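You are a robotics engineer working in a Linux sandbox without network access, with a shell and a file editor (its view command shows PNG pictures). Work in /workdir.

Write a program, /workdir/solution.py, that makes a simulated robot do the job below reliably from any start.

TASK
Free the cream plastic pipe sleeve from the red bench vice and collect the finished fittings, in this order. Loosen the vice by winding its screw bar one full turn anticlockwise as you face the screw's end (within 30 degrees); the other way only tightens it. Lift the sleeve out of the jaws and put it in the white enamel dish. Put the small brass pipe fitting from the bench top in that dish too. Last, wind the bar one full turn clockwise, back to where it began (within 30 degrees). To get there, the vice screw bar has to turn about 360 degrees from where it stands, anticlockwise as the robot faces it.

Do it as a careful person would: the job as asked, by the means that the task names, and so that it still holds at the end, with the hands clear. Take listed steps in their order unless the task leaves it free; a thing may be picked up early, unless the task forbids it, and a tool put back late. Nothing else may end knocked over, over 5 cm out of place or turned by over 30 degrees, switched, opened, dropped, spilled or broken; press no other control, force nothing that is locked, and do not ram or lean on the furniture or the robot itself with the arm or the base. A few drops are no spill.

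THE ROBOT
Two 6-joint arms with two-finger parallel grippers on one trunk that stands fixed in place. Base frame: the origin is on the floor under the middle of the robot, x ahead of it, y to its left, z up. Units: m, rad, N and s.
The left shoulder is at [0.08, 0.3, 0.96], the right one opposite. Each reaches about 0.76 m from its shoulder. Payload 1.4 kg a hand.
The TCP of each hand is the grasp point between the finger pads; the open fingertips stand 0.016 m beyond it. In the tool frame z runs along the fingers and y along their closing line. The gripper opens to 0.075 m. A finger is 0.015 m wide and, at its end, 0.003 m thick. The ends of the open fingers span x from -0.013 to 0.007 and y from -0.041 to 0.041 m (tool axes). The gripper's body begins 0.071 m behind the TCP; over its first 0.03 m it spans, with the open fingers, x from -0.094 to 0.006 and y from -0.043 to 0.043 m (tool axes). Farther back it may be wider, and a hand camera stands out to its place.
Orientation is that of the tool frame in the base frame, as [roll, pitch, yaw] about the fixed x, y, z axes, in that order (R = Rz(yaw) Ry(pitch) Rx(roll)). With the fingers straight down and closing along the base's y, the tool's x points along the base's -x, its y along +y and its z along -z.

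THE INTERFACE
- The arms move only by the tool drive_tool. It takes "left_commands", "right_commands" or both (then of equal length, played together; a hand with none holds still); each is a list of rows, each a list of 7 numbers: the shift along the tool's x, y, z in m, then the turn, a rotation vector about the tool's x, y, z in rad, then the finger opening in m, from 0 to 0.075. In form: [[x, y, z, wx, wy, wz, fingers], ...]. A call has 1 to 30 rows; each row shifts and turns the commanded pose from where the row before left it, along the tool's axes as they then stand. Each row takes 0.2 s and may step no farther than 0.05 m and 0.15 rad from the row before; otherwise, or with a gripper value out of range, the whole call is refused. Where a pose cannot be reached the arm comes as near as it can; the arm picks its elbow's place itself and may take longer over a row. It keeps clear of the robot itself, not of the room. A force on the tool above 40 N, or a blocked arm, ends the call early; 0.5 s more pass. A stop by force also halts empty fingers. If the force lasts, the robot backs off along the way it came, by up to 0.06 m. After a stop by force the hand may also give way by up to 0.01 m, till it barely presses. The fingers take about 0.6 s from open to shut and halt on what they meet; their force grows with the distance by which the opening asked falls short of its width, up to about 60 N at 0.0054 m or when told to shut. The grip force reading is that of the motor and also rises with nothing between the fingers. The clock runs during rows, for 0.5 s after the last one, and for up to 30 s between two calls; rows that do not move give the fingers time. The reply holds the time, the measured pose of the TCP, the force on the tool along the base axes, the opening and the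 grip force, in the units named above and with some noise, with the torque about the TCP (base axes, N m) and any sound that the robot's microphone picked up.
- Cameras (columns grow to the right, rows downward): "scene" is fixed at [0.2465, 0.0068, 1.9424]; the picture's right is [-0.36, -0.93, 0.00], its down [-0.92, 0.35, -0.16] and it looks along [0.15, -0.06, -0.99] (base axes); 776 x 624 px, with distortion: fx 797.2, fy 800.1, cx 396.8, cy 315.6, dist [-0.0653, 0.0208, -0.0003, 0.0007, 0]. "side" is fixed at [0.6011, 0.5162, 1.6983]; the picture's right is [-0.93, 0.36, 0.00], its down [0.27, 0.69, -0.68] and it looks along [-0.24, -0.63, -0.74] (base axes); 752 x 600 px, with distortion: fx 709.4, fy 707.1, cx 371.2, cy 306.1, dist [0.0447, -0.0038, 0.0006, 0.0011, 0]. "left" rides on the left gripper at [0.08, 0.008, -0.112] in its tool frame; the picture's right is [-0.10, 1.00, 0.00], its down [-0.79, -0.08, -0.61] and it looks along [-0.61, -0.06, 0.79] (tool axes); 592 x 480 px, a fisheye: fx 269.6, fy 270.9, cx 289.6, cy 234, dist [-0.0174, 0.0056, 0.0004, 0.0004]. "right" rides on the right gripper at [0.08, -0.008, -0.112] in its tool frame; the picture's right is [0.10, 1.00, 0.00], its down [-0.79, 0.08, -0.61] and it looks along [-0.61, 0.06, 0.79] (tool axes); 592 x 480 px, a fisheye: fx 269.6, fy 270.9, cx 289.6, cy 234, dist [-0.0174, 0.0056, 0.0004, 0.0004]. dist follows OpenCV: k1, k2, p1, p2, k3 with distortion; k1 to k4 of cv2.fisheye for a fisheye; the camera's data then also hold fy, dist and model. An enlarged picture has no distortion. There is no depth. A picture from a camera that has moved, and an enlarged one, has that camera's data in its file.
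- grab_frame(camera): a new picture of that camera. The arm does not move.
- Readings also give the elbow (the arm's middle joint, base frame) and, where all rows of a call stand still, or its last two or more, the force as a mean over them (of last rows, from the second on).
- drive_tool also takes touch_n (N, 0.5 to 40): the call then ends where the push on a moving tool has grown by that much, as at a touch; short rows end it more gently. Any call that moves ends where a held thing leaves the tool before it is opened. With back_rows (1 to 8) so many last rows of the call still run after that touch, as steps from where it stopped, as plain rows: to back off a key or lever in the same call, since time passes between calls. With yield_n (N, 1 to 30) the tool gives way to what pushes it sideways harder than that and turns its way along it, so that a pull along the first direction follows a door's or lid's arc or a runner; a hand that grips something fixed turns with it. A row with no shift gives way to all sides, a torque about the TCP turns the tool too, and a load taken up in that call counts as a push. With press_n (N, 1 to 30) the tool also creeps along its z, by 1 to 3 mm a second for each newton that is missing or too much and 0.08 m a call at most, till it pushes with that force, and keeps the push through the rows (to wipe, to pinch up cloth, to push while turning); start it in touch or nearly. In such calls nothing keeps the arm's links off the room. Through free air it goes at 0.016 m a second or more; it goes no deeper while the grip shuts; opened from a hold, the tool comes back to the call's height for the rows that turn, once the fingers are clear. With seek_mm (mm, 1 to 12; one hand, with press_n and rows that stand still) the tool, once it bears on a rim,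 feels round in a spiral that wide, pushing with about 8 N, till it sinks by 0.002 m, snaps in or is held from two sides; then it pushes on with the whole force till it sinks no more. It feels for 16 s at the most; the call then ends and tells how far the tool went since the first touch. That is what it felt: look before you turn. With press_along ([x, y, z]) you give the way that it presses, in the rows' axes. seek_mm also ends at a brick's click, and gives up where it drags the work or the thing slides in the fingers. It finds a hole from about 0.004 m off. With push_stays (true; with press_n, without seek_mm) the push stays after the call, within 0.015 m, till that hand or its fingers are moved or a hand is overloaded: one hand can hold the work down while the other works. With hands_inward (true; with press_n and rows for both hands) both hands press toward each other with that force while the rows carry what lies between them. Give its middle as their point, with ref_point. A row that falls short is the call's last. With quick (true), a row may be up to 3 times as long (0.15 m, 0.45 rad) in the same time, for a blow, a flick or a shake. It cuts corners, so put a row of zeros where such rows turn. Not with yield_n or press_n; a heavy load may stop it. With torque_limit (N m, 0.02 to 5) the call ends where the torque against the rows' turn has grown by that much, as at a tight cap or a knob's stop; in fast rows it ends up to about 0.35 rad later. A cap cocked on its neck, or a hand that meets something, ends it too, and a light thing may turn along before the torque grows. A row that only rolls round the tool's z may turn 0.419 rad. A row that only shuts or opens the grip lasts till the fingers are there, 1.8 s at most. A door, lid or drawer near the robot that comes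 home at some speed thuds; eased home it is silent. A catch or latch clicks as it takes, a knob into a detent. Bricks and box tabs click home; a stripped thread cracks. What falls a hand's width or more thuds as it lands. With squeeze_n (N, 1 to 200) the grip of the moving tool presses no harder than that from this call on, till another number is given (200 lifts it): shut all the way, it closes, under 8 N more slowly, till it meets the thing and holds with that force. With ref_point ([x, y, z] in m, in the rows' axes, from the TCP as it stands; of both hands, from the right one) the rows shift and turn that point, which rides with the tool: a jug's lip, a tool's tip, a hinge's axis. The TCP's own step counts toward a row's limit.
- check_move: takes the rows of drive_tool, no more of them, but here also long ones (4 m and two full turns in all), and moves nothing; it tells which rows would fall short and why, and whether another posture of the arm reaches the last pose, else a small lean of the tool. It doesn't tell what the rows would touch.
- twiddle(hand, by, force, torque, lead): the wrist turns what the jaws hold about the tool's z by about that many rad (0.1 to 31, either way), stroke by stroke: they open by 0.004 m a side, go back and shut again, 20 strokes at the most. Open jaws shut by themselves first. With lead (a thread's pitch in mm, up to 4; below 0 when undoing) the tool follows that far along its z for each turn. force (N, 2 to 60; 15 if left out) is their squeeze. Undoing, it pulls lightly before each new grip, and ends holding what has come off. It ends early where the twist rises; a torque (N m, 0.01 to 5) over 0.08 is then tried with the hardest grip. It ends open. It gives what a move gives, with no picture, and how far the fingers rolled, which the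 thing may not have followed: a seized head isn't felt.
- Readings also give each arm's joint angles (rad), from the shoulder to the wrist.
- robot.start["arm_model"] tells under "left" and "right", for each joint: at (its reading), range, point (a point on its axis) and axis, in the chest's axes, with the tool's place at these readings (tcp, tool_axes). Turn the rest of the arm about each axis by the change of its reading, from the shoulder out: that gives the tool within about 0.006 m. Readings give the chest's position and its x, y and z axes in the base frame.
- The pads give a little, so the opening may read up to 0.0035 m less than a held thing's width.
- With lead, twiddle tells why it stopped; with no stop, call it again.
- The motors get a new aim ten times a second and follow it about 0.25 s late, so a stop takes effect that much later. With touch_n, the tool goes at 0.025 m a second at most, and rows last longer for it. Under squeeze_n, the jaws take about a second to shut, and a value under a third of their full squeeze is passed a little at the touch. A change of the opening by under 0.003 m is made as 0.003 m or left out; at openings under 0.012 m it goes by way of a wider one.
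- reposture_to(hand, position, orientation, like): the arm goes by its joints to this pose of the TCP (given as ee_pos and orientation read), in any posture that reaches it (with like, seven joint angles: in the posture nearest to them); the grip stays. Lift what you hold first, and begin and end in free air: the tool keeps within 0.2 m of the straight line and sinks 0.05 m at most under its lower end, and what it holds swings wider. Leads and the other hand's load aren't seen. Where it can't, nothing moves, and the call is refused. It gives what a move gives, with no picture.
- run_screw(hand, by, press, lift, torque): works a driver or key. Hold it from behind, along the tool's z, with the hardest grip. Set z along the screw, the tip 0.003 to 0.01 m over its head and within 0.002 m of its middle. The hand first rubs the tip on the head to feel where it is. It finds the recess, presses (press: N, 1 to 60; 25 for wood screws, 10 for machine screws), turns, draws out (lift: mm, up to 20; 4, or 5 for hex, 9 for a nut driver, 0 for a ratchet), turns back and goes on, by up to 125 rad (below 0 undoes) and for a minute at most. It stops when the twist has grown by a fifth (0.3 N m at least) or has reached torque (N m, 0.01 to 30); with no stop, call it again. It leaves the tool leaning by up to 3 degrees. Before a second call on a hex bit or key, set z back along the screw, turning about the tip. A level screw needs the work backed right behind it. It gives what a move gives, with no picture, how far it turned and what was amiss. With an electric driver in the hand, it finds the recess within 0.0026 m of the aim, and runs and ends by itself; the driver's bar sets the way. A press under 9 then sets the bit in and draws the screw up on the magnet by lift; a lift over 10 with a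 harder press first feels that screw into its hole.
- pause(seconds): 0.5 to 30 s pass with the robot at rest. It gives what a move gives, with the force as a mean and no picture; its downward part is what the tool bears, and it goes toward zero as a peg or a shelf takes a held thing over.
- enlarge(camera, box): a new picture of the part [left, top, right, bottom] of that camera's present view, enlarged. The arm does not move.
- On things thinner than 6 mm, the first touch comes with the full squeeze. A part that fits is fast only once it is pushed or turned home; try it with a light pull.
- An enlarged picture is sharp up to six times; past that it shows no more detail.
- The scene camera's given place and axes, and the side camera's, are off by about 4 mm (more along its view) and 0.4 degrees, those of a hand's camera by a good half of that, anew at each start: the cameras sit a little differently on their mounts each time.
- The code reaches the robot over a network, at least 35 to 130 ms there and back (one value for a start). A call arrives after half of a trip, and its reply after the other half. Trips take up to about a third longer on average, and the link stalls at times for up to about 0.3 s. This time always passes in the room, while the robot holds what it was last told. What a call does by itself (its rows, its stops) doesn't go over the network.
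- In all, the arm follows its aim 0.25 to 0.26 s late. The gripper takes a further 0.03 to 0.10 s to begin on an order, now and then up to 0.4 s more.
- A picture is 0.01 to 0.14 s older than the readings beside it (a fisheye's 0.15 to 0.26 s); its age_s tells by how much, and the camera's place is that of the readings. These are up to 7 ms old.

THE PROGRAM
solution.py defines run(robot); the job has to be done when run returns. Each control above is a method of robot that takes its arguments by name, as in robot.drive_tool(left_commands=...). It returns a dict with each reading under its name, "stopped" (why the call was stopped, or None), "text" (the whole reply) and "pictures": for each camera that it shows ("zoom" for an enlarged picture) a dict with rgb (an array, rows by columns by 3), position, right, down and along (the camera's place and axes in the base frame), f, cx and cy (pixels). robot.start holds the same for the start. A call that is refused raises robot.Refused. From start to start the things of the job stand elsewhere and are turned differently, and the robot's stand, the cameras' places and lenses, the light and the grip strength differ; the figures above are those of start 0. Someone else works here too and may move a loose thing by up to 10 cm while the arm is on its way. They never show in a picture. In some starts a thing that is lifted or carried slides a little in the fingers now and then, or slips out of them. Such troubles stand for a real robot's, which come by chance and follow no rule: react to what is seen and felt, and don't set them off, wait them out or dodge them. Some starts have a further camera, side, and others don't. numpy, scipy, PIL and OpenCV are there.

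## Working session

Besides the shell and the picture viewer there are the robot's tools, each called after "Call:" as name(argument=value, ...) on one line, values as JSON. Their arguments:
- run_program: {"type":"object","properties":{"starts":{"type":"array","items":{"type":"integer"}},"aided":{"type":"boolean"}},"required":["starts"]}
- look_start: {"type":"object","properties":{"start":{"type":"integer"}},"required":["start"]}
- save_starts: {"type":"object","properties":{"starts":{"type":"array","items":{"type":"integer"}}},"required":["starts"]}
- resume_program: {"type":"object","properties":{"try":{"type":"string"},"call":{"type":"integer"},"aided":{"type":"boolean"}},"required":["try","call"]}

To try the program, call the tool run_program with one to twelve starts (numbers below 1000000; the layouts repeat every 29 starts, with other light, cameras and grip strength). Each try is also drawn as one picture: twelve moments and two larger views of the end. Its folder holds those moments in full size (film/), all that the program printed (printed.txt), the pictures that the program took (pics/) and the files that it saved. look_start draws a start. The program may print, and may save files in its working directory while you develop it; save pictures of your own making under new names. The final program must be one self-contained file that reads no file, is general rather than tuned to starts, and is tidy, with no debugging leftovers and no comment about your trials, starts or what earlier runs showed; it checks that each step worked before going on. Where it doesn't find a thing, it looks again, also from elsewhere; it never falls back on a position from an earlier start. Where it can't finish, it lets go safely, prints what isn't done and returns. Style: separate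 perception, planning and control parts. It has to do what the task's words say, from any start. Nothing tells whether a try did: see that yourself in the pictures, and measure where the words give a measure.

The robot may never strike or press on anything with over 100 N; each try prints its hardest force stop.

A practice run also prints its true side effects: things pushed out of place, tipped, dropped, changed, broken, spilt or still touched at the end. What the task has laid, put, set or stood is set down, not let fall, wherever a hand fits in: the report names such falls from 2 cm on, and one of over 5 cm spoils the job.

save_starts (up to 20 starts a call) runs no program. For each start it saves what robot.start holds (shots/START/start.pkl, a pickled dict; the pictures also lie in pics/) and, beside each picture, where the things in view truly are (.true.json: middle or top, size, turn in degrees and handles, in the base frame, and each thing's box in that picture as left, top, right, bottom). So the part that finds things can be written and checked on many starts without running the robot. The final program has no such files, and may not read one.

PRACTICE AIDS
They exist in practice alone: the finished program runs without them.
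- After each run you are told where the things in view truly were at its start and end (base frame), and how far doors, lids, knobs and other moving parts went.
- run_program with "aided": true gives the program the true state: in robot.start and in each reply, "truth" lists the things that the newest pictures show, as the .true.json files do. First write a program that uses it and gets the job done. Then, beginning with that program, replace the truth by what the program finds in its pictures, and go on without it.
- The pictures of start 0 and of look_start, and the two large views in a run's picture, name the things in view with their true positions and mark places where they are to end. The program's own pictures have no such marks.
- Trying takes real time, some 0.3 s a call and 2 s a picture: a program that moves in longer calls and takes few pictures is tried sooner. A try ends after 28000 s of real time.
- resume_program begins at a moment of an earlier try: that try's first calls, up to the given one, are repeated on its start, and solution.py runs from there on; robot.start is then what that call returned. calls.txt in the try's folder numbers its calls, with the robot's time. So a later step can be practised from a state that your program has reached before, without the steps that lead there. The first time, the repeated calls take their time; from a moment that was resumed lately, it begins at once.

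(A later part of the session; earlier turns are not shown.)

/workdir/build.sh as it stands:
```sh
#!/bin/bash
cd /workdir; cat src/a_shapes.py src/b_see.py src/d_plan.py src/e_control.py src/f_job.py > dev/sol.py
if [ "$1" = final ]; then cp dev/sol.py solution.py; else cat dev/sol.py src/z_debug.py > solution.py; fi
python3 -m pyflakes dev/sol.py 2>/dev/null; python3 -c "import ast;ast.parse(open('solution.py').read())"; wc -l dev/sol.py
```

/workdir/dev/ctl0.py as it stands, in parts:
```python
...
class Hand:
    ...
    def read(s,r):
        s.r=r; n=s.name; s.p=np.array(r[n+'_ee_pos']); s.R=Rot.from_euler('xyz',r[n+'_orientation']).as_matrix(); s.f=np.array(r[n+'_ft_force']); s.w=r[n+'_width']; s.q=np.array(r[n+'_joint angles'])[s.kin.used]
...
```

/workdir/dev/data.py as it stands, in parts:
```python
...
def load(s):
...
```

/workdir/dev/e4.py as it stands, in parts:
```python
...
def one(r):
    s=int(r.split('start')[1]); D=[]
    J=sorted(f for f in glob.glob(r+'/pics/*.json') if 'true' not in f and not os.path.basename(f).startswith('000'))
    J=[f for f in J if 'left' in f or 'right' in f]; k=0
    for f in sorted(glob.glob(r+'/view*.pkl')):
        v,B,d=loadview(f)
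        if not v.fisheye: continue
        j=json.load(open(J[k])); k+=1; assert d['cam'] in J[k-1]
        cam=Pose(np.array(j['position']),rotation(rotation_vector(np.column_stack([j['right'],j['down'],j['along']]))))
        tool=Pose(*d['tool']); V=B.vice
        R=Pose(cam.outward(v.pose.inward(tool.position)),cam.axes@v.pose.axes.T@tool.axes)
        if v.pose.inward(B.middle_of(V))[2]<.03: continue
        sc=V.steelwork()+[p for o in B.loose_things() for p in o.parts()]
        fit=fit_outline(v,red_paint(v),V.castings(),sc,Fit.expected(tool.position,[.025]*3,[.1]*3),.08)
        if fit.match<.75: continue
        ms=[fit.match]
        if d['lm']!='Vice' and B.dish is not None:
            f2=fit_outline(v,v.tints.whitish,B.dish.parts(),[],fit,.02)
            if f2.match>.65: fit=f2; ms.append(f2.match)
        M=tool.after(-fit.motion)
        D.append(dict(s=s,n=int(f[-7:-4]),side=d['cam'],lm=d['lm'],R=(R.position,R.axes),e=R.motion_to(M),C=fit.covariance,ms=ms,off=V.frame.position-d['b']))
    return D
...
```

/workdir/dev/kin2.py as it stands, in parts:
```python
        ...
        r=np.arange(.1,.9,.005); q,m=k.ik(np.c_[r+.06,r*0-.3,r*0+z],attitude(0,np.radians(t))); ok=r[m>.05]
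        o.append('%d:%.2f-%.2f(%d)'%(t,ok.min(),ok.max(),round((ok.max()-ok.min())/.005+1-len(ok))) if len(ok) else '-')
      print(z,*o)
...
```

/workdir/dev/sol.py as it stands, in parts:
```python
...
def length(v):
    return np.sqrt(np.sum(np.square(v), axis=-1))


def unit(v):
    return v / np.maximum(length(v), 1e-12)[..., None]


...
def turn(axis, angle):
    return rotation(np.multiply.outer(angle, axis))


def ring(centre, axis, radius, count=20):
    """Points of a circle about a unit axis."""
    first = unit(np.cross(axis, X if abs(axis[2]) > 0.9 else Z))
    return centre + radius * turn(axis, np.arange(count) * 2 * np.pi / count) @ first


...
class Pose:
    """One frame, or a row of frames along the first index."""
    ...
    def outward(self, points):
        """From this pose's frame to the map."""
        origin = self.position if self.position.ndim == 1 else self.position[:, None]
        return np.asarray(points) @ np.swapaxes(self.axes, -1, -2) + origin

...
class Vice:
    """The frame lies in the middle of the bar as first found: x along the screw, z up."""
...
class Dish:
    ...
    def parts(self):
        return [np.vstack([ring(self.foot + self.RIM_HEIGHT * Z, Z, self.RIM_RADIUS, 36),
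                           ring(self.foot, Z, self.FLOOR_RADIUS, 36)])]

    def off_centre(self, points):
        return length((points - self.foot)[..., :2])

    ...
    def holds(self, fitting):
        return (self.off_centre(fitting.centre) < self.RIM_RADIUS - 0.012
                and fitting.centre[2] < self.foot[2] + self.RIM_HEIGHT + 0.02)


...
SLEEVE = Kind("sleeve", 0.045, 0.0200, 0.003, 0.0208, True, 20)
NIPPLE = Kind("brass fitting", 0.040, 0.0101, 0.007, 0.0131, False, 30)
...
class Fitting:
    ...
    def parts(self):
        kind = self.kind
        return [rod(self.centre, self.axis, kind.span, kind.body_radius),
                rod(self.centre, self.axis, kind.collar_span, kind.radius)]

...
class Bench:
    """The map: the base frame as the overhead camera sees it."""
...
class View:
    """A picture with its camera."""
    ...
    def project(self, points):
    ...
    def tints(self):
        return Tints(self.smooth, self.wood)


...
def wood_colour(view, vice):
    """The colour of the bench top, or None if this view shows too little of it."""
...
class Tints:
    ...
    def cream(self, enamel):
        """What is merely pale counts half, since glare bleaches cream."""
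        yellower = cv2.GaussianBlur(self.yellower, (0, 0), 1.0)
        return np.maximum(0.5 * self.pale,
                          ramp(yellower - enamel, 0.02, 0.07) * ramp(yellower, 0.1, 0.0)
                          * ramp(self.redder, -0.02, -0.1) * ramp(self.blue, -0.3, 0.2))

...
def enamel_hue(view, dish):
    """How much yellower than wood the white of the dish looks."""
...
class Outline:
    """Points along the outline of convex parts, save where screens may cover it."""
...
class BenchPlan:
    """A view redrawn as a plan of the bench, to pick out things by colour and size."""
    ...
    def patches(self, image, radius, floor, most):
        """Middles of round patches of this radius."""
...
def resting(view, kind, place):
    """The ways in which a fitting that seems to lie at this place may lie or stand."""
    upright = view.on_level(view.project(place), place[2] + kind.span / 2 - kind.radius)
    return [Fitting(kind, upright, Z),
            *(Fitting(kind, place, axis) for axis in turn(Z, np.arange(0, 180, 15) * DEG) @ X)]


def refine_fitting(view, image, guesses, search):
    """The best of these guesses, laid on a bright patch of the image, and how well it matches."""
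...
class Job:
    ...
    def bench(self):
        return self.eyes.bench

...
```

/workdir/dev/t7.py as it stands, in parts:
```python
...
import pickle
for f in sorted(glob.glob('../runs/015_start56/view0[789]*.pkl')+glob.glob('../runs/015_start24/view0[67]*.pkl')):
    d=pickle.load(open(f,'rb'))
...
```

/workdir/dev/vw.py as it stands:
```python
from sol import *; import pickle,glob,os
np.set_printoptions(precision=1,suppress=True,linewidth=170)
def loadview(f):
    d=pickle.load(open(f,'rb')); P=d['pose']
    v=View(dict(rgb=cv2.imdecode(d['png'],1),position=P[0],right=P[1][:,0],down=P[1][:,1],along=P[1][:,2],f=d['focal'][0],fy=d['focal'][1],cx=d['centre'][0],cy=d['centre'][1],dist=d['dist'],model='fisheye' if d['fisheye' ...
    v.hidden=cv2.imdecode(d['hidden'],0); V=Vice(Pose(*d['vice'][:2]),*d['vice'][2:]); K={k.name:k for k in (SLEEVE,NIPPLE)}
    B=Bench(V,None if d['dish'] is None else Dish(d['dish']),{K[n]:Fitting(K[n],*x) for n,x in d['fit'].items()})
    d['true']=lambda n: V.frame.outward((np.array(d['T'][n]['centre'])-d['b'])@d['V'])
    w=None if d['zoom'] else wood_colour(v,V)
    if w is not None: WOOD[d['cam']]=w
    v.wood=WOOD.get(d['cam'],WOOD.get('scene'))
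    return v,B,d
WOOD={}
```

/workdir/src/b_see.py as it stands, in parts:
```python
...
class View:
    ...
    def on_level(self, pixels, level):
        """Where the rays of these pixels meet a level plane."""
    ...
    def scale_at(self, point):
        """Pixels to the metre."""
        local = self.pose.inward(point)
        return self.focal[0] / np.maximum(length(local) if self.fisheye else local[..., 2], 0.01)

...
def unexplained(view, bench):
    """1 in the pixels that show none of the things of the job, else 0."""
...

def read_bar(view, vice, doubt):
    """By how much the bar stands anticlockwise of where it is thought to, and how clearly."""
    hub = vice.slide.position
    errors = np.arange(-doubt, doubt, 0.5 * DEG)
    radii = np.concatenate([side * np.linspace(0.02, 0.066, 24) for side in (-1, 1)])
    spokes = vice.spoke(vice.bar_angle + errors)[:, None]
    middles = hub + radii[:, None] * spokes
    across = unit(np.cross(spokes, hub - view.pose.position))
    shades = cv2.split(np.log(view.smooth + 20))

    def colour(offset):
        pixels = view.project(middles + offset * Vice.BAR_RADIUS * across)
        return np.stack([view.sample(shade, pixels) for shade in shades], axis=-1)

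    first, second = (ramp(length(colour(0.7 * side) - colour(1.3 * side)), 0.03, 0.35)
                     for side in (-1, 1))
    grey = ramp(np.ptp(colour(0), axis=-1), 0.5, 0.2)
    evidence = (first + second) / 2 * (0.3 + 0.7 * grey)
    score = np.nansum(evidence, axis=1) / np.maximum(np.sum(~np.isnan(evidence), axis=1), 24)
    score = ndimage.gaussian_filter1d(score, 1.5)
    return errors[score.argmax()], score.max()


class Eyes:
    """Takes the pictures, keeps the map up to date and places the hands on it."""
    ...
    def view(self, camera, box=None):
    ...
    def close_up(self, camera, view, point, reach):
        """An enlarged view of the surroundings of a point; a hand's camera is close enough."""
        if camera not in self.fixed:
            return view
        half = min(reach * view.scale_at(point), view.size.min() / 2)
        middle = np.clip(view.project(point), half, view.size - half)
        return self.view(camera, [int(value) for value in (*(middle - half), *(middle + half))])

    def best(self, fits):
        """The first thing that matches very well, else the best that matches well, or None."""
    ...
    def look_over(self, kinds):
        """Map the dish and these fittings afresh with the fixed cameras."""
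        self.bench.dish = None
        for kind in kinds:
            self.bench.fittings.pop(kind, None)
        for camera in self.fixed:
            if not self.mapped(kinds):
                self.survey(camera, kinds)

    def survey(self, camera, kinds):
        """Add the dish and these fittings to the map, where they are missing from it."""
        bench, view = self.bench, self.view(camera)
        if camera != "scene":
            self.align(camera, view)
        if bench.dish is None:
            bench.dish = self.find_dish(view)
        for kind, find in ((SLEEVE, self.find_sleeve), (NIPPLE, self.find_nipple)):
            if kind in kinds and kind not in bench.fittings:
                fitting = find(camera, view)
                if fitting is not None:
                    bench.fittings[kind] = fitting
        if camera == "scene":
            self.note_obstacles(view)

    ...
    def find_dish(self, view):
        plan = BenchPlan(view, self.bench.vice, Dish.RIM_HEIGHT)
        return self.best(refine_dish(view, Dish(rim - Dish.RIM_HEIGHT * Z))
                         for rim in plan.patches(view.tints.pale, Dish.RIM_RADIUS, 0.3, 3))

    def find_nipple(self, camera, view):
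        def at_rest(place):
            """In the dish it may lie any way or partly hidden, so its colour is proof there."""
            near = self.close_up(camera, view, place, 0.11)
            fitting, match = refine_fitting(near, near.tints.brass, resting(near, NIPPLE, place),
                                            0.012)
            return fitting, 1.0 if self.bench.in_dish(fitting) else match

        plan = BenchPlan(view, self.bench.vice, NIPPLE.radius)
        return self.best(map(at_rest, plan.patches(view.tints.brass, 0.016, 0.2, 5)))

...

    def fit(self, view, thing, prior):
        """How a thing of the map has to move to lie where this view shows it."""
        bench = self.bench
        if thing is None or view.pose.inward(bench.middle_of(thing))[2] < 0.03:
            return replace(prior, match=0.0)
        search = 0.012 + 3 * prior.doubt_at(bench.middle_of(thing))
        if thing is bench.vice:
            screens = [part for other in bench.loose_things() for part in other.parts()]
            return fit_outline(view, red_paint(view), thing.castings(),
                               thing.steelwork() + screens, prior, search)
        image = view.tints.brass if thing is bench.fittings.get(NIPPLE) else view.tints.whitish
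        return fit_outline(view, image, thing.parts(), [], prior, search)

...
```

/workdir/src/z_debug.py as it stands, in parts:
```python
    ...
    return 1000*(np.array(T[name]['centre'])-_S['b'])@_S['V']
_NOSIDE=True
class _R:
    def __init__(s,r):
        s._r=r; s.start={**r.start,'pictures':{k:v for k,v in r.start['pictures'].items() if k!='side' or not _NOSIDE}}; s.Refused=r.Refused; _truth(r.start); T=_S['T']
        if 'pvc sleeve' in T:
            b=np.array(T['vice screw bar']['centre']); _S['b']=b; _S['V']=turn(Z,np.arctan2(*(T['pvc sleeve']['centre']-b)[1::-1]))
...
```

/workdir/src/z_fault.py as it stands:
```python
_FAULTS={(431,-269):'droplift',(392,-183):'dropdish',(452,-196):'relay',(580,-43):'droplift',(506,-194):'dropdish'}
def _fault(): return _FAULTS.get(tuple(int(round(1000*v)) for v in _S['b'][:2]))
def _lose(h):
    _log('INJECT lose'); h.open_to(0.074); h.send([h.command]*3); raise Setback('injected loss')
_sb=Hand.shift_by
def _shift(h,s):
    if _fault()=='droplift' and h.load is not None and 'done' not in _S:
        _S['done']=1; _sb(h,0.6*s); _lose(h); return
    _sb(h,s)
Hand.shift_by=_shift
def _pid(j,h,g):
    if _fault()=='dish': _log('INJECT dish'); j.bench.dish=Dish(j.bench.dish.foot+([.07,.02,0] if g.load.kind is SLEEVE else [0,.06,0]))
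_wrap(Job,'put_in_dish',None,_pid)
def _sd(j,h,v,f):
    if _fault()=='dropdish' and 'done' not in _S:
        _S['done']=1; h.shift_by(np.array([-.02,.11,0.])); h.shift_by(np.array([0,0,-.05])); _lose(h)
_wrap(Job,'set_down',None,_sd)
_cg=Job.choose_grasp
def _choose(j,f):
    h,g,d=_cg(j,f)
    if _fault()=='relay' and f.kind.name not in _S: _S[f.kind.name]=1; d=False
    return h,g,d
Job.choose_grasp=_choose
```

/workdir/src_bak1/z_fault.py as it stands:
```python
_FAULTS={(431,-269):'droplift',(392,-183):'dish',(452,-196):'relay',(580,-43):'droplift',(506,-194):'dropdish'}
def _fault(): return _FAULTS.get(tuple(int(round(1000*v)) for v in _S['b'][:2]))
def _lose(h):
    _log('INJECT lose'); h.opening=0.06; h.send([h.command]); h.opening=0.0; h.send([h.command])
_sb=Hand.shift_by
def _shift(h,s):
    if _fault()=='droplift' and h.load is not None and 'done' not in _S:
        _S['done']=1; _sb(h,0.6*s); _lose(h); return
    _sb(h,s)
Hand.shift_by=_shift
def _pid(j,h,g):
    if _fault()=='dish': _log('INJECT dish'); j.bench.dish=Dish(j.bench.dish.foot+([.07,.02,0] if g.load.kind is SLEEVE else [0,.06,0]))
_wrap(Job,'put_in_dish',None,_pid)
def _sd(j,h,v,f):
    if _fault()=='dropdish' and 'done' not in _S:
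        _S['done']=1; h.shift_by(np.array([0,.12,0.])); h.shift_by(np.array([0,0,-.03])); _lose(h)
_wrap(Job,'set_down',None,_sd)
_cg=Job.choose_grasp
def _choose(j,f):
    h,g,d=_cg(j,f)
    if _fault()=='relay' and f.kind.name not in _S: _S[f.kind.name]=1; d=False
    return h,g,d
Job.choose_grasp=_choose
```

Call:
run_program(starts=[47,82,56], aided=true)

```text
start 47: the program crashed; ended at 0 s after 0 calls; force stops 0; side effects: none; picture: runs/018_start47/film.png
truly, at the start (base frame, m): vice screw bar middle [0.392, -0.183, 0.944], turned to 2160.0 degrees (shut 0.0, open 200.0); pvc sleeve middle [0.484, -0.18, 1.034], turned 2.0 degrees; enamel dish middle [0.548, 0.018, 0.916], turned -4.0 degrees; brass nipple middle [0.533, 0.344, 0.912], turned 98.0 degrees; pipe coupling middle [0.556, 0.497, 0.916], turned 2.0 degrees; vice jaw middle [0.467, -0.181, 0.968], slid to 0.036 (shut 0.0, open 0.08); light bulb middle [0.628, 0.195, 0.951], turned 2.0 degrees; pipe coupling middle [0.557, 0.555, 0.916], turned 2.0 degrees; compressor switch middle [0.605, -0.5, 0.709], turned to -0.0 degrees (shut 0.0, open 44.0); water pump pliers middle [0.674, 0.377, 0.744], turned 2.0 degrees; pliers drawer middle [0.682, 0.378, 0.75], slid to 0.0 (shut 0.0, open 0.3); compressor relief valve middle [0.608, -0.561, 0.701], slid to -0.0 (shut 0.0, open 0.003); pliers middle [0.67, 0.47, 0.744], turned 2.0 degrees; light bulb middle [0.718, 0.199, 0.951], turned 2.0 degrees; blown light bulb middle [0.676, 0.107, 0.951], turned 2.0 degrees; pipe coupling middle [0.56, 0.611, 0.916], turned 2.0 degrees
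truly, at the end (base frame, m): vice screw bar middle [0.392, -0.183, 0.944], turned to 2160.0 degrees (shut 0.0, open 200.0); pvc sleeve middle [0.484, -0.18, 1.034], turned 2.0 degrees; enamel dish middle [0.548, 0.018, 0.916], turned -4.0 degrees; brass nipple middle [0.533, 0.344, 0.912], turned 98.0 degrees; pipe coupling middle [0.556, 0.497, 0.916], turned 2.0 degrees; vice jaw middle [0.467, -0.181, 0.968], slid to 0.036 (shut 0.0, open 0.08); light bulb middle [0.628, 0.195, 0.951], turned 2.0 degrees; pipe coupling middle [0.557, 0.555, 0.916], turned 2.0 degrees; compressor switch middle [0.605, -0.5, 0.709], turned to -0.0 degrees (shut 0.0, open 44.0); water pump pliers middle [0.674, 0.377, 0.744], turned 2.0 degrees; pliers drawer middle [0.682, 0.378, 0.75], slid to 0.0 (shut 0.0, open 0.3); compressor relief valve middle [0.608, -0.561, 0.701], slid to -0.0 (shut 0.0, open 0.003); pliers middle [0.67, 0.47, 0.744], turned 2.0 degrees; light bulb middle [0.718, 0.199, 0.951], turned 2.0 degrees; blown light bulb middle [0.676, 0.107, 0.951], turned 2.0 degrees; pipe coupling middle [0.56, 0.611, 0.916], turned 2.0 degrees
truly, parts that move: vice screw bar turns from 0 (shut) to 200 (open) degrees: 2160 at the start, 2160 to 2160 on the way, 2160 at the end; vice jaw slides from 0 (shut) to 80 (open) mm: 36 at the start, 36 to 36 on the way, 36 at the end; compressor switch turns from 0 (shut) to 44 (open) degrees: -0 at the start, -0 to -0 on the way, -0 at the end; pliers drawer slides from 0 (shut) to 300 (open) mm: 0 at the start, 0 to 0 on the way, 0 at the end; compressor relief valve slides from 0 (shut) to 3 (open) mm: -0 at the start, -0 to -0 on the way, -0 at the end
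Traceback (most recent call last):
  File "solution.py", line 1850, in <module>
    _cg=Job.choose_grasp
        ^^^^^^^^^^^^^^^^
AttributeError: type object 'Job' has no attribute 'choose_grasp'

start 82: the program crashed; ended at 0 s after 0 calls; force stops 0; side effects: none; picture: runs/018_start82/film.png
truly, at the start (base frame, m): vice screw bar middle [0.58, -0.043, 0.955], turned to 2160.0 degrees (shut 0.0, open 200.0); pvc sleeve middle [0.651, 0.016, 1.045], turned 40.0 degrees; enamel dish middle [0.646, 0.209, 0.927], turned -172.0 degrees; brass nipple middle [0.469, 0.398, 0.923], turned -34.0 degrees; pipe coupling middle [0.293, 0.595, 0.927], turned 40.0 degrees; tape measure middle [0.536, 0.48, 0.781], turned 40.0 degrees; water pump pliers middle [0.46, 0.572, 0.755], turned 40.0 degrees; pliers drawer middle [0.465, 0.577, 0.761], slid to 0.0 (shut 0.0, open 0.3); pipe coupling middle [0.258, 0.642, 0.927], turned 40.0 degrees; light bulb middle [0.609, 0.463, 0.962], turned 40.0 degrees; vice jaw middle [0.637, 0.005, 0.979], slid to 0.036 (shut 0.0, open 0.08); blown light bulb middle [0.701, 0.422, 0.962], turned 40.0 degrees; light bulb middle [0.678, 0.52, 0.962], turned 40.0 degrees
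truly, at the end (base frame, m): vice screw bar middle [0.58, -0.043, 0.955], turned to 2160.0 degrees (shut 0.0, open 200.0); pvc sleeve middle [0.651, 0.016, 1.045], turned 40.0 degrees; enamel dish middle [0.646, 0.209, 0.927], turned -172.0 degrees; brass nipple middle [0.469, 0.398, 0.923], turned -34.0 degrees; pipe coupling middle [0.293, 0.595, 0.927], turned 40.0 degrees; tape measure middle [0.536, 0.48, 0.781], turned 40.0 degrees; water pump pliers middle [0.46, 0.572, 0.755], turned 40.0 degrees; pliers drawer middle [0.465, 0.577, 0.761], slid to 0.0 (shut 0.0, open 0.3); pipe coupling middle [0.258, 0.642, 0.927], turned 40.0 degrees; light bulb middle [0.609, 0.463, 0.962], turned 40.0 degrees; vice jaw middle [0.637, 0.005, 0.979], slid to 0.036 (shut 0.0, open 0.08); blown light bulb middle [0.701, 0.422, 0.962], turned 40.0 degrees; light bulb middle [0.678, 0.52, 0.962], turned 40.0 degrees
truly, parts that move: vice screw bar turns from 0 (shut) to 200 (open) degrees: 2160 at the start, 2160 to 2160 on the way, 2160 at the end; pliers drawer slides from 0 (shut) to 300 (open) mm: 0 at the start, 0 to 0 on the way, 0 at the end; vice jaw slides from 0 (shut) to 80 (open) mm: 36 at the start, 36 to 36 on the way, 36 at the end
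Traceback (most recent call last):
  File "solution.py", line 1850, in <module>
    _cg=Job.choose_grasp
        ^^^^^^^^^^^^^^^^
AttributeError: type object 'Job' has no attribute 'choose_grasp'

start 56: the program crashed; ended at 0 s after 0 calls; force stops 0; side effects: none; picture: runs/018_start56/film.png
truly, at the start (base frame, m): vice screw bar middle [0.506, -0.194, 0.947], turned to 2160.0 degrees (shut 0.0, open 200.0); pvc sleeve middle [0.598, -0.191, 1.037], turned 2.0 degrees; enamel dish middle [0.679, -0.023, 0.919], turned -19.0 degrees; brass nipple middle [0.637, 0.238, 0.914], turned -79.0 degrees; vice jaw middle [0.581, -0.192, 0.971], slid to 0.036 (shut 0.0, open 0.08); pipe coupling middle [0.675, 0.485, 0.919], turned 2.0 degrees; pipe coupling middle [0.677, 0.543, 0.919], turned 2.0 degrees; pipe coupling middle [0.68, 0.599, 0.919], turned 2.0 degrees; water pump pliers middle [0.793, 0.364, 0.747], turned 2.0 degrees; compressor switch middle [0.716, -0.513, 0.712], turned to -0.0 degrees (shut 0.0, open 44.0); pliers drawer middle [0.8, 0.365, 0.753], slid to 0.0 (shut 0.0, open 0.3); pliers middle [0.79, 0.457, 0.747], turned 2.0 degrees
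truly, at the end (base frame, m): vice screw bar middle [0.506, -0.194, 0.947], turned to 2160.0 degrees (shut 0.0, open 200.0); pvc sleeve middle [0.598, -0.191, 1.037], turned 2.0 degrees; enamel dish middle [0.679, -0.023, 0.919], turned -19.0 degrees; brass nipple middle [0.637, 0.238, 0.914], turned -79.0 degrees; vice jaw middle [0.581, -0.192, 0.971], slid to 0.036 (shut 0.0, open 0.08); pipe coupling middle [0.675, 0.485, 0.919], turned 2.0 degrees; pipe coupling middle [0.677, 0.543, 0.919], turned 2.0 degrees; pipe coupling middle [0.68, 0.599, 0.919], turned 2.0 degrees; water pump pliers middle [0.793, 0.364, 0.747], turned 2.0 degrees; compressor switch middle [0.716, -0.513, 0.712], turned to -0.0 degrees (shut 0.0, open 44.0); pliers drawer middle [0.8, 0.365, 0.753], slid to 0.0 (shut 0.0, open 0.3); pliers middle [0.79, 0.457, 0.747], turned 2.0 degrees
truly, parts that move: vice screw bar turns from 0 (shut) to 200 (open) degrees: 2160 at the start, 2160 to 2160 on the way, 2160 at the end; vice jaw slides from 0 (shut) to 80 (open) mm: 36 at the start, 36 to 36 on the way, 36 at the end; compressor switch turns from 0 (shut) to 44 (open) degrees: -0 at the start, -0 to -0 on the way, -0 at the end; pliers drawer slides from 0 (shut) to 300 (open) mm: 0 at the start, 0 to 0 on the way, 0 at the end
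Traceback (most recent call last):
  File "solution.py", line 1850, in <module>
    _cg=Job.choose_grasp
        ^^^^^^^^^^^^^^^^
AttributeError: type object 'Job' has no attribute 'choose_grasp'
```

```bash
cd /workdir && sed -i '/^_cg=Job.choose_grasp/,$d' src/z_fault.py && ./build.sh && cat src/z_fault.py >> solution.py && (cd /tmp && python3 /workdir/solution.py && echo loads)
```

```text
1756 dev/sol.py
loads
```

Call:
run_program(starts=[47,82,56], aided=true)

```text
start 47: the program ran to its end; ended at 291 s after 150 calls; force stops 0; side effects: none; picture: runs/019_start47/film.png
truly, at the start (base frame, m): vice screw bar middle [0.392, -0.183, 0.944], turned to 2160.0 degrees (shut 0.0, open 200.0); pvc sleeve middle [0.484, -0.18, 1.034], turned 2.0 degrees; enamel dish middle [0.548, 0.018, 0.916], turned -4.0 degrees; brass nipple middle [0.533, 0.344, 0.912], turned 98.0 degrees; pipe coupling middle [0.556, 0.497, 0.916], turned 2.0 degrees; vice jaw middle [0.467, -0.181, 0.968], slid to 0.036 (shut 0.0, open 0.08); light bulb middle [0.628, 0.195, 0.951], turned 2.0 degrees; pipe coupling middle [0.557, 0.555, 0.916], turned 2.0 degrees; compressor switch middle [0.605, -0.5, 0.709], turned to -0.0 degrees (shut 0.0, open 44.0); water pump pliers middle [0.674, 0.377, 0.744], turned 2.0 degrees; pliers drawer middle [0.682, 0.378, 0.75], slid to 0.0 (shut 0.0, open 0.3); compressor relief valve middle [0.608, -0.561, 0.701], slid to -0.0 (shut 0.0, open 0.003); pliers middle [0.67, 0.47, 0.744], turned 2.0 degrees; light bulb middle [0.718, 0.199, 0.951], turned 2.0 degrees; blown light bulb middle [0.676, 0.107, 0.951], turned 2.0 degrees; pipe coupling middle [0.56, 0.611, 0.916], turned 2.0 degrees
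truly, at the end (base frame, m): vice screw bar middle [0.392, -0.183, 0.944], turned to 2160.4 degrees (shut 0.0, open 200.0); pvc sleeve middle [0.571, -0.011, 0.925], turned -9.0 degrees; enamel dish middle [0.554, 0.006, 0.916], turned 1.0 degrees; brass nipple middle [0.537, 0.018, 0.915], turned 59.0 degrees; vice jaw middle [0.467, -0.181, 0.968], slid to 0.036 (shut 0.0, open 0.08); pipe coupling middle [0.556, 0.497, 0.916], turned 2.0 degrees; light bulb middle [0.628, 0.195, 0.951], turned 2.0 degrees; pipe coupling middle [0.557, 0.555, 0.916], turned 2.0 degrees
truly, parts that move: vice screw bar turns from 0 (shut) to 200 (open) degrees: 2160 at the start, 2160 to 2515.6 on the way, 2160.4 at the end; vice jaw slides from 0 (shut) to 80 (open) mm: 36 at the start, 36 to 41.9 on the way, 36 at the end; compressor switch turns from 0 (shut) to 44 (open) degrees: -0 at the start, -0 to -0 on the way, -0 at the end; pliers drawer slides from 0 (shut) to 300 (open) mm: 0 at the start, 0 to 0 on the way, 0 at the end; compressor relief valve slides from 0 (shut) to 3 (open) mm: -0 at the start, -0 to -0 on the way, -0 at the end; pipe welder switch turns from 0 (shut) to 44 (open) degrees: -0 at the start, -0 to -0 on the way, -0 at the end; bench grinder switch turns from -7 (shut) to 7 (open) degrees: -7 at the start, -7 to -7 on the way, -7 at the end; lamp tester button slides from 0 (shut) to 3 (open) mm: -0 at the start, -0 to -0 on the way, -0 at the end
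Collecting the sleeve: injected loss.

start 82: the program ran to its end; ended at 293 s after 147 calls; force stops 0; side effects: none; picture: runs/019_start82/film.png
truly, at the start (base frame, m): vice screw bar middle [0.58, -0.043, 0.955], turned to 2160.0 degrees (shut 0.0, open 200.0); pvc sleeve middle [0.651, 0.016, 1.045], turned 40.0 degrees; enamel dish middle [0.646, 0.209, 0.927], turned -172.0 degrees; brass nipple middle [0.469, 0.398, 0.923], turned -34.0 degrees; pipe coupling middle [0.293, 0.595, 0.927], turned 40.0 degrees; tape measure middle [0.536, 0.48, 0.781], turned 40.0 degrees; water pump pliers middle [0.46, 0.572, 0.755], turned 40.0 degrees; pliers drawer middle [0.465, 0.577, 0.761], slid to 0.0 (shut 0.0, open 0.3); pipe coupling middle [0.258, 0.642, 0.927], turned 40.0 degrees; light bulb middle [0.609, 0.463, 0.962], turned 40.0 degrees; vice jaw middle [0.637, 0.005, 0.979], slid to 0.036 (shut 0.0, open 0.08); blown light bulb middle [0.701, 0.422, 0.962], turned 40.0 degrees; light bulb middle [0.678, 0.52, 0.962], turned 40.0 degrees
truly, at the end (base frame, m): vice screw bar middle [0.58, -0.043, 0.955], turned to 2162.4 degrees (shut 0.0, open 200.0); pvc sleeve middle [0.668, 0.208, 0.931], turned 6.0 degrees; enamel dish middle [0.647, 0.21, 0.927], turned -172.0 degrees; brass nipple middle [0.614, 0.208, 0.926], turned -90.0 degrees; pipe coupling middle [0.293, 0.595, 0.927], turned 40.0 degrees; light bulb middle [0.609, 0.463, 0.962], turned 40.0 degrees; pipe coupling middle [0.258, 0.642, 0.927], turned 40.0 degrees
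truly, parts that move: vice screw bar turns from 0 (shut) to 200 (open) degrees: 2160 at the start, 2159.5 to 2521.3 on the way, 2162.4 at the end; pliers drawer slides from 0 (shut) to 300 (open) mm: 0 at the start, 0 to 0 on the way, 0 at the end; vice jaw slides from 0 (shut) to 80 (open) mm: 36 at the start, 36 to 42 on the way, 36 at the end; compressor switch turns from 0 (shut) to 44 (open) degrees: -0 at the start, -0 to -0 on the way, -0 at the end; bench grinder switch turns from -7 (shut) to 7 (open) degrees: -7 at the start, -7 to -7 on the way, -7 at the end; bench grinder wheels turns from 0 (shut) to 180 (open) degrees: 0 at the start, 0 to 0 on the way, 0 at the end; lamp tester button slides from 0 (shut) to 3 (open) mm: -0 at the start, -0 to -0 on the way, -0 at the end; pipe welder switch turns from 0 (shut) to 44 (open) degrees: -0 at the start, -0 to -0 on the way, -0 at the end
Collecting the sleeve: injected loss.

start 56: the program ran to its end; ended at 298 s after 153 calls; force stops 0; side effects: none; picture: runs/019_start56/film.png
truly, at the start (base frame, m): vice screw bar middle [0.506, -0.194, 0.947], turned to 2160.0 degrees (shut 0.0, open 200.0); pvc sleeve middle [0.598, -0.191, 1.037], turned 2.0 degrees; enamel dish middle [0.679, -0.023, 0.919], turned -19.0 degrees; brass nipple middle [0.637, 0.238, 0.914], turned -79.0 degrees; vice jaw middle [0.581, -0.192, 0.971], slid to 0.036 (shut 0.0, open 0.08); pipe coupling middle [0.675, 0.485, 0.919], turned 2.0 degrees; pipe coupling middle [0.677, 0.543, 0.919], turned 2.0 degrees; pipe coupling middle [0.68, 0.599, 0.919], turned 2.0 degrees; water pump pliers middle [0.793, 0.364, 0.747], turned 2.0 degrees; compressor switch middle [0.716, -0.513, 0.712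], turned to -0.0 degrees (shut 0.0, open 44.0); pliers drawer middle [0.8, 0.365, 0.753], slid to 0.0 (shut 0.0, open 0.3); pliers middle [0.79, 0.457, 0.747], turned 2.0 degrees
truly, at the end (base frame, m): vice screw bar middle [0.506, -0.194, 0.947], turned to 2152.5 degrees (shut 0.0, open 200.0); pvc sleeve middle [0.695, -0.033, 0.927], turned 18.0 degrees; enamel dish middle [0.675, -0.024, 0.919], turned -17.0 degrees; brass nipple middle [0.665, -0.012, 0.918], turned -115.0 degrees; vice jaw middle [0.581, -0.192, 0.971], slid to 0.0359 (shut 0.0, open 0.08)
truly, parts that move: vice screw bar turns from 0 (shut) to 200 (open) degrees: 2160 at the start, 2152.5 to 2517.8 on the way, 2152.5 at the end; vice jaw slides from 0 (shut) to 80 (open) mm: 36 at the start, 35.9 to 42 on the way, 35.9 at the end; compressor switch turns from 0 (shut) to 44 (open) degrees: -0 at the start, -0 to -0 on the way, -0 at the end; pliers drawer slides from 0 (shut) to 300 (open) mm: 0 at the start, 0 to 0 on the way, 0 at the end; bench grinder switch turns from -7 (shut) to 7 (open) degrees: -7 at the start, -7 to -7 on the way, -7 at the end; bench grinder wheels turns from 0 (shut) to 180 (open) degrees: 0 at the start, 0 to 0 on the way, 0 at the end; pipe welder switch turns from 0 (shut) to 44 (open) degrees: -0 at the start, -0 to -0 on the way, -0 at the end; lamp tester button slides from 0 (shut) to 3 (open) mm: -0 at the start, -0 to -0 on the way, -0 at the end
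Collecting the sleeve: injected loss.
```

```bash
cd /workdir/dev && cat > t9.py <<'E'
from vw import *
import sys
def one(r):
    out=[]; WOOD.clear()
    for f in sorted(glob.glob(r+'/view*.pkl')):
        d=pickle.load(open(f,'rb'))
        if d['cam']!='scene': continue
        v,B,d=loadview(f)
        if not d['zoom']: full=v; done=False; continue
        if B.dish is None or done: continue
        s=d['true']('pvc sleeve')
        if B.dish.off_centre(s)>.05 or s[2]>B.dish.foot[2]+.04: continue
        place=B.dish.foot+(Dish.FLOOR_HEIGHT+SLEEVE.radius)*Z
        if length(v.project(place)-v.size/2)>60: continue
        done=True
        fit,m=refine_fitting(v,v.tints.cream(enamel_hue(full,B.dish)),resting(v,SLEEVE,place),.04)
        o='%.2f(%d)'%(m,1000*length((fit.centre-s)[:2]))
        n=d['true']('brass nipple')
        if B.dish.off_centre(n)<.06:
            plan=BenchPlan(full,B.vice,NIPPLE.radius)
            fl=[t for t in np.arange(.1,1,.05) if any(length((p-n)[:2])<.025 for p in plan.patches(full.tints.brass,.016,t,5))]
            o+=' brass %.2f'%max(fl,default=0)
        out.append(o)
    return os.path.basename(r)+' '+' '.join(out)
from multiprocessing import Pool
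for o in Pool(2).imap(one,sorted(x for p in sys.argv[1:] for x in glob.glob('../runs/'+p+'*'))): print(o)
E
python3 t9.py 012 013 014 019
```

```text
012_start1 0.98(2) 0.97(2) 0.88(3) brass 0.65
012_start20 0.91(3) 0.92(3) 0.85(3) brass 0.50
012_start3 0.99(2) 0.99(2) 0.91(2) brass 0.40
012_start48 0.94(4) 0.95(4) 0.88(3) brass 0.60
012_start93 0.85(1) 0.87(1) 0.84(1)
013_start22 0.89(4) 0.83(4) 0.89(3) brass 0.50
013_start24 0.77(1) 0.77(1) 0.72(1) brass 0.65
013_start35 0.54(3) 0.53(3) 0.48(10) brass 0.60
013_start46 0.96(0) 0.98(0) 0.95(1) brass 0.65
013_start51 1.00(5) 1.00(6) 0.96(6) brass 0.50
013_start53 0.49(4) 0.51(4) 0.51(4) 0.75(1) brass 0.30
013_start56 0.95(2) 0.93(2) 0.84(2) brass 0.60
013_start67 0.92(3) 0.94(3) 0.92(3) 0.98(3) brass 0.55
014_start15 0.96(4) 0.96(4) 0.87(3) brass 0.60
014_start4 0.90(2) 0.87(2) 0.88(2) 0.87(1) brass 0.25
014_start47 0.44(4) 0.44(4) 0.44(4) brass 0.60
014_start61 0.90(3) 0.92(3) 0.88(2) brass 0.60
014_start80 0.94(3) 0.94(3) 0.91(2) brass 0.60
014_start82 1.00(4) 1.00(4) 0.97(4) brass 0.65
014_start90 1.00(1) 1.00(1) 1.00(1) 1.00(2) brass 0.50
014_start94 0.80(1) 0.80(0) 0.96(1) brass 0.65
019_start47 0.85(2) 0.91(2) 0.82(2) brass 0.60
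019_start56 0.98(2) 0.96(2) 0.99(2) brass 0.60
019_start82 0.89(4) 0.92(4) 0.92(4) brass 0.65
```

```bash
cd /workdir/dev && cat > t10.py <<'E'
from vw import *
import sys
cols=[]
for r in sys.argv[1:]:
    WOOD.clear(); last=None
    for f in sorted(glob.glob('../runs/'+r+'/view*.pkl')):
        d=pickle.load(open(f,'rb'))
        if d['cam']!='scene': continue
        v,B,d=loadview(f)
        if not d['zoom']: full=v; continue
        if B.dish is None: continue
        place=B.dish.foot+(Dish.FLOOR_HEIGHT+SLEEVE.radius)*Z
        if length(v.project(place)-v.size/2)<20 and B.dish.off_centre(d['true']('pvc sleeve'))<.05 and (last is None or r!='013_start53'): last=v,B,full,place
    v,B,full,place=last; en=enamel_hue(full,B.dish); c=v.tints.cream(en)
    fit,m=refine_fitting(v,c,resting(v,SLEEVE,place),.04)
    g=lambda a:cv2.cvtColor((np.clip(a,0,1)*255).astype(np.uint8),cv2.COLOR_GRAY2BGR)
    ims=[v.rgb[:,:,::-1].copy(),g(c),g(.3+(v.tints.yellower-en)*3)]
    for p in Outline(v,fit.parts()).pixels: cv2.circle(ims[1],tuple(map(int,p)),2,(0,255,0),-1)
    cx,cy=map(int,v.size/2); cols.append(np.vstack([cv2.resize(i[cy-210:cy+210,cx-210:cx+210],(280,280),interpolation=cv2.INTER_AREA) for i in ims]))
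cv2.imwrite('../v/a.png',np.hstack(cols))
E
python3 t10.py 014_start47 013_start35 013_start53 014_start4
```

```text
(no output)
```

View /workdir/v/a.png

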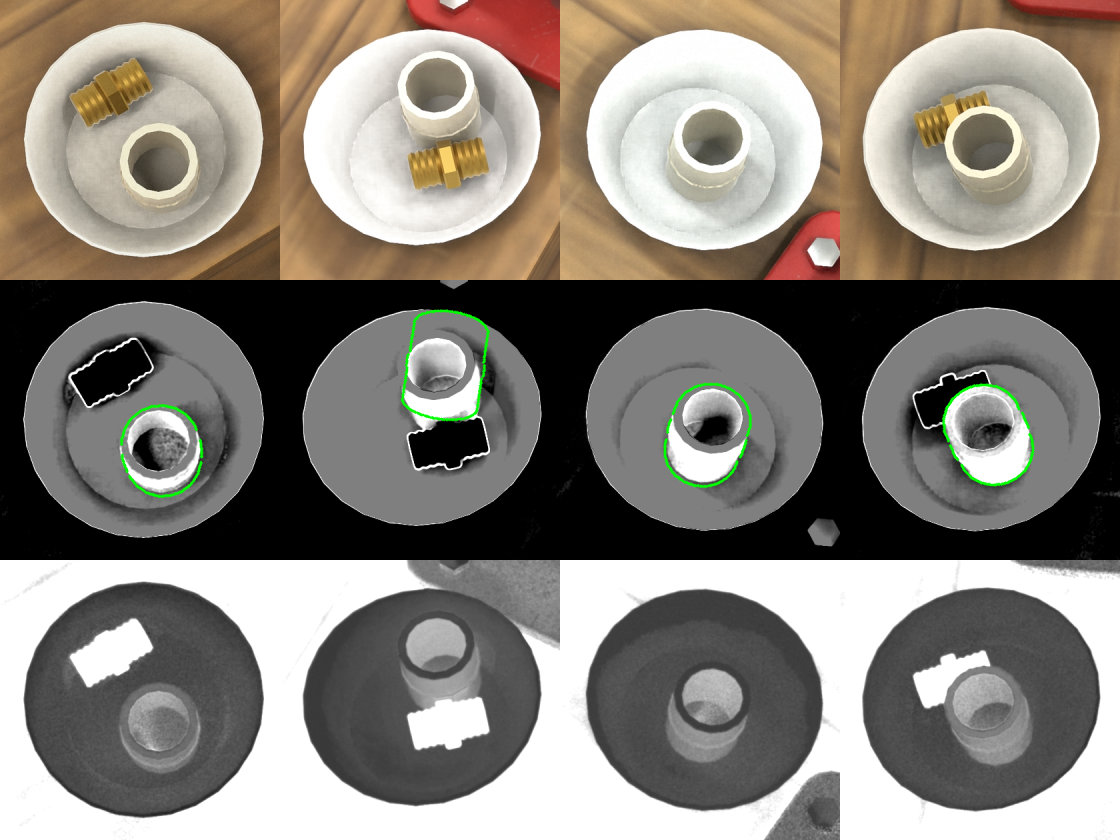

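```bash
cd /workdir && python3 - <<'E'
p='src/b_see.py'; s=open(p).read()
s=s.replace('''def read_bar(''','''def find_in_dish(view, image, dish, kind):
    """There a fitting may be partly hidden or bleached, so a patch of its colour is proof."""
    opening = np.zeros(image.shape, np.uint8)
    rim = ring(dish.foot + Dish.RIM_HEIGHT * Z, Z, Dish.RIM_RADIUS - 0.005)
    cv2.fillConvexPoly(opening, view.project(rim).astype(np.int32), 1)
    scale = view.scale_at(dish.foot)
    patch = ndimage.binary_opening((image > 0.7) & (opening > view.hidden),
                                   iterations=1 + int(0.001 * scale))
    if patch.sum() / scale ** 2 < 0.25 * kind.span * kind.body_radius:
        return None
    middle = np.median(np.argwhere(patch), axis=0)[::-1]
    place = view.on_level(middle, dish.foot[2] + Dish.FLOOR_HEIGHT + kind.radius)
    return refine_fitting(view, image, resting(view, kind, place), 0.012)[0]


def read_bar(''')
s=s.replace('''        for kind, find in ((SLEEVE, self.find_sleeve), (NIPPLE, self.find_nipple)):
            if kind in kinds and kind not in bench.fittings:
                fitting = find(camera, view)
''','''        for kind in kinds:
            if kind not in bench.fittings:
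                fitting = self.find_fitting(kind, camera, view)
''')
a=s.index("    def find_nipple"); b=s.index("    def fit(self")
s=s[:a]+'''    def find_fitting(self, kind, camera, view):
        """Look in the dish and outside it; first where the fitting was left."""
        dish = self.bench.dish

        def outside():
            return (self.find_sleeve if kind is SLEEVE else self.find_nipple)(camera, view)

        def inside():
            near = self.close_up(camera, view, dish.foot + Dish.RIM_HEIGHT * Z, 0.11)
            image = near.tints.cream(enamel_hue(view, dish)) if kind is SLEEVE else near.tints.brass
            return find_in_dish(near, image, dish, kind)

        if dish is None:
            return outside()
        if kind in self.left_at and dish.off_centre(self.left_at[kind]) < Dish.RIM_RADIUS:
            return inside() or outside()
        return outside() or inside()

    def find_nipple(self, camera, view):
        def at_rest(place):
            near = self.close_up(camera, view, place, 0.11)
            return refine_fitting(near, near.tints.brass, resting(near, NIPPLE, place), 0.012)

        plan = BenchPlan(view, self.bench.vice, NIPPLE.radius)
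        return self.best(map(at_rest, plan.patches(view.tints.brass, 0.016, 0.2, 5)))

    def find_sleeve(self, camera, view):
        """Other pale things match it in part, so only where it was left will a fair match do."""
        for sleeve, match in self.sleeve_candidates(camera, view):
            expected = length(sleeve.centre - self.left_at.get(SLEEVE, np.inf)) < 0.06
            if match > (0.42 if expected else 0.72):
                return sleeve
        return None

    def sleeve_candidates(self, camera, view):
        """Best fits on the jaws, on the bench top and down between the jaws."""
        vice, enamel = self.bench.vice, enamel_hue(view, self.bench.dish)
        wedged = Fitting(SLEEVE, vice.frame.outward(Vice.JAW_TOP) + 0.5 * SLEEVE.radius * Z,
                         vice.frame.axes @ unit(X + Z))
        near = self.close_up(camera, view, wedged.centre, 0.11)
        yield refine_fitting(near, near.tints.cream(enamel), [wedged], 0.05)

        places = []
        if camera in self.fixed:    # from low down, a bulb would pass for a sleeve farther off
            bore = int(1.5 * SLEEVE.radius * view.scale_at(wedged.centre))
            strays = view.tints.cream(enamel) * unexplained(view, self.bench)
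            plan = BenchPlan(view, vice, SLEEVE.radius)
            places = plan.patches(ndimage.grey_closing(strays, bore), 0.022, 0.5, 4)
        for place in (*places, vice.frame.outward(Vice.THROAT) + SLEEVE.radius * Z):
            near = self.close_up(camera, view, place, 0.11)
            yield refine_fitting(near, near.tints.cream(enamel), resting(near, SLEEVE, place), 0.04)

'''+s[b:]
open(p,'w').write(s)
E
./build.sh; cd dev; cat > t9.py <<'E'
from vw import *
import sys, sol
_bo=ndimage.binary_opening; A=[0]
def bo(*a,**k):
    r=_bo(*a,**k); A[0]=r.sum(); return r
ndimage.binary_opening=bo
def one(r):
    out=[]; WOOD.clear(); empty={SLEEVE:0,NIPPLE:0}; res={}
    for f in sorted(glob.glob(r+'/view*.pkl')):
        d=pickle.load(open(f,'rb'))
        if d['cam']!='scene': continue
        v,B,d=loadview(f)
        if not d['zoom']:
            full=v; e=Eyes.__new__(Eyes); e.bench=B; B.dish=e.find_dish(v)
        if B.dish is None: continue
        place=B.dish.foot+(Dish.FLOOR_HEIGHT+SLEEVE.radius)*Z
        if d['zoom'] and length(v.project(place)-v.size/2)>100: continue
        for k,n,im in ((SLEEVE,'pvc sleeve',v.tints.cream(enamel_hue(full,B.dish))),(NIPPLE,'brass nipple',v.tints.brass)):
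            if n not in d['T']: continue
            s=d['true'](n); isin=B.dish.off_centre(s)<.06
            if isin and not d['zoom']: continue
            fit=find_in_dish(v,im,B.dish,k); a=A[0]/v.scale_at(B.dish.foot)**2/(k.span*k.body_radius)
            if isin: res[k]='%s %.2f(%s)'%(k.name[0],a,fit and '%d,%d'%(1000*length((fit.centre-s)[:2]),1000*B.dish.off_centre(fit.centre)))
            else: empty[k]=max(empty[k],a)
    return os.path.basename(r)+' '+' '.join(res.values())+' empty %.2f %.2f'%tuple(empty.values())
from multiprocessing import Pool
for o in Pool(2).imap(one,sorted(x for p in sys.argv[1:] for x in glob.glob('../runs/'+p+'*'))): print(o)
E
python3 t9.py 012 013 014 019
```

```text
1784 dev/sol.py
012_start1 s 1.25(3,9) b 1.74(9,26) empty 0.00 0.00
012_start20 s 1.51(3,16) b 0.86(1,27) empty 0.00 0.00
012_start3 s 1.22(2,14) b 1.06(11,43) empty 0.00 0.00
012_start48 s 1.40(3,15) b 1.47(4,30) empty 0.00 0.00
012_start93 s 1.25(1,22) empty 0.00 0.00
013_start22 s 1.28(3,9) b 1.32(10,24) empty 0.00 0.00
013_start24 s 0.45(1,1) b 1.77(1,31) empty 0.00 0.00
013_start35 s 1.09(10,34) b 1.45(3,15) empty 0.00 0.00
013_start46 s 1.11(1,23) b 1.85(1,28) empty 0.00 0.00
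013_start51 s 2.18(6,16) b 1.57(4,25) empty 0.00 0.00
013_start53 s 0.97(1,10) b 1.02(3,24) empty 0.00 0.00
013_start56 s 1.28(2,23) b 1.57(1,20) empty 0.00 0.00
013_start67 s 0.76(3,16) b 1.49(1,31) empty 0.00 0.00
014_start15 s 2.15(3,25) b 1.71(3,13) empty 0.00 0.00
014_start4 s 1.29(1,8) b 0.93(3,21) empty 0.00 0.00
014_start47 s 0.56(4,19) b 1.71(2,32) empty 0.00 0.00
014_start61 s 1.59(2,9) b 1.32(4,22) empty 0.00 0.00
014_start80 s 1.20(2,5) b 1.47(3,30) empty 0.00 0.00
014_start82 s 2.18(4,10) b 1.44(3,31) empty 0.00 0.00
014_start90 s 2.28(2,19) b 1.43(2,20) empty 0.00 0.00
014_start94 s 2.13(1,23) b 1.77(1,11) empty 0.00 0.00
019_start47 s 0.67(2,24) b 1.74(2,21) empty 0.00 0.00
019_start56 s 1.29(2,22) b 1.54(4,14) empty 0.00 0.00
019_start82 s 1.60(4,18) b 1.61(2,32) empty 0.00 0.00
```

```bash
cd /workdir && sed -i 's/(image > 0.7) & (opening/(image > 0.6) \& (opening/; s/< 0.25 \* kind.span \* kind.body_radius/< 0.15 * kind.span * kind.body_radius/' src/b_see.py && sed -i 's/self.RIM_RADIUS - 0.012/self.RIM_RADIUS - 0.006/' src/a_shapes.py && sed -i "s/^_NOSIDE=True/_NOSIDE=False/; s/if k!='side' or not _NOSIDE/if k!='side' or int(r.start['left_ee_pos'][0]*1e4)%2/" src/z_debug.py && ./build.sh && (cd /tmp && python3 /workdir/solution.py && echo loads); cd dev; python3 t9.py 013_start24 014_start47 013_start67; cat > t11.py <<'E'
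from sol import *; from data import *
_bo=ndimage.binary_opening; A=[0]
def bo(*a,**k):
    r=_bo(*a,**k); A[0]=r.sum(); return r
ndimage.binary_opening=bo
def one(s):
    st,T=load(s); b,y,_=vice(T); V=Vice(Pose(b,turn(Z,y))); o=[]
    for cam in ('scene','side'):
        v=View(st['pictures'][cam]); w=wood_colour(v,V)
        if w is None: continue
        v.wood=w; e=Eyes.__new__(Eyes); e.bench=Bench(V); d=e.find_dish(v)
        if d is None: continue
        for k,im in ((SLEEVE,v.tints.cream(enamel_hue(v,d))),(NIPPLE,v.tints.brass)):
            find_in_dish(v,im,d,k); o.append((round(float(A[0]/v.scale_at(d.foot)**2/(k.span*k.body_radius)),2),s,cam,k.name))
    return o
from multiprocessing import Pool
R=sorted(sum(Pool(2).map(one,range(100)),[]))[::-1]; print(len(R),R[:14])
E
python3 t11.py
```

```text
1784 dev/sol.py
loads
013_start24 s 0.66(1,1) b 1.82(1,31) empty 0.00 0.00
013_start67 s 0.80(3,16) b 1.57(1,31) empty 0.00 0.00
014_start47 s 0.65(4,19) b 1.75(2,32) empty 0.00 0.00
400 [(0.43, 66, 'side', 'sleeve'), (0.0, 99, 'side', 'sleeve'), (0.0, 99, 'side', 'brass fitting'), (0.0, 99, 'scene', 'sleeve'), (0.0, 99, 'scene', 'brass fitting'), (0.0, 98, 'side', 'sleeve'), (0.0, 98, 'side', 'brass fitting'), (0.0, 98, 'scene', 'sleeve'), (0.0, 98, 'scene', 'brass fitting'), (0.0, 97, 'side', 'sleeve'), (0.0, 97, 'side', 'brass fitting'), (0.0, 97, 'scene', 'sleeve'), (0.0, 97, 'scene', 'brass fitting'), (0.0, 96, 'side', 'sleeve')]
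```

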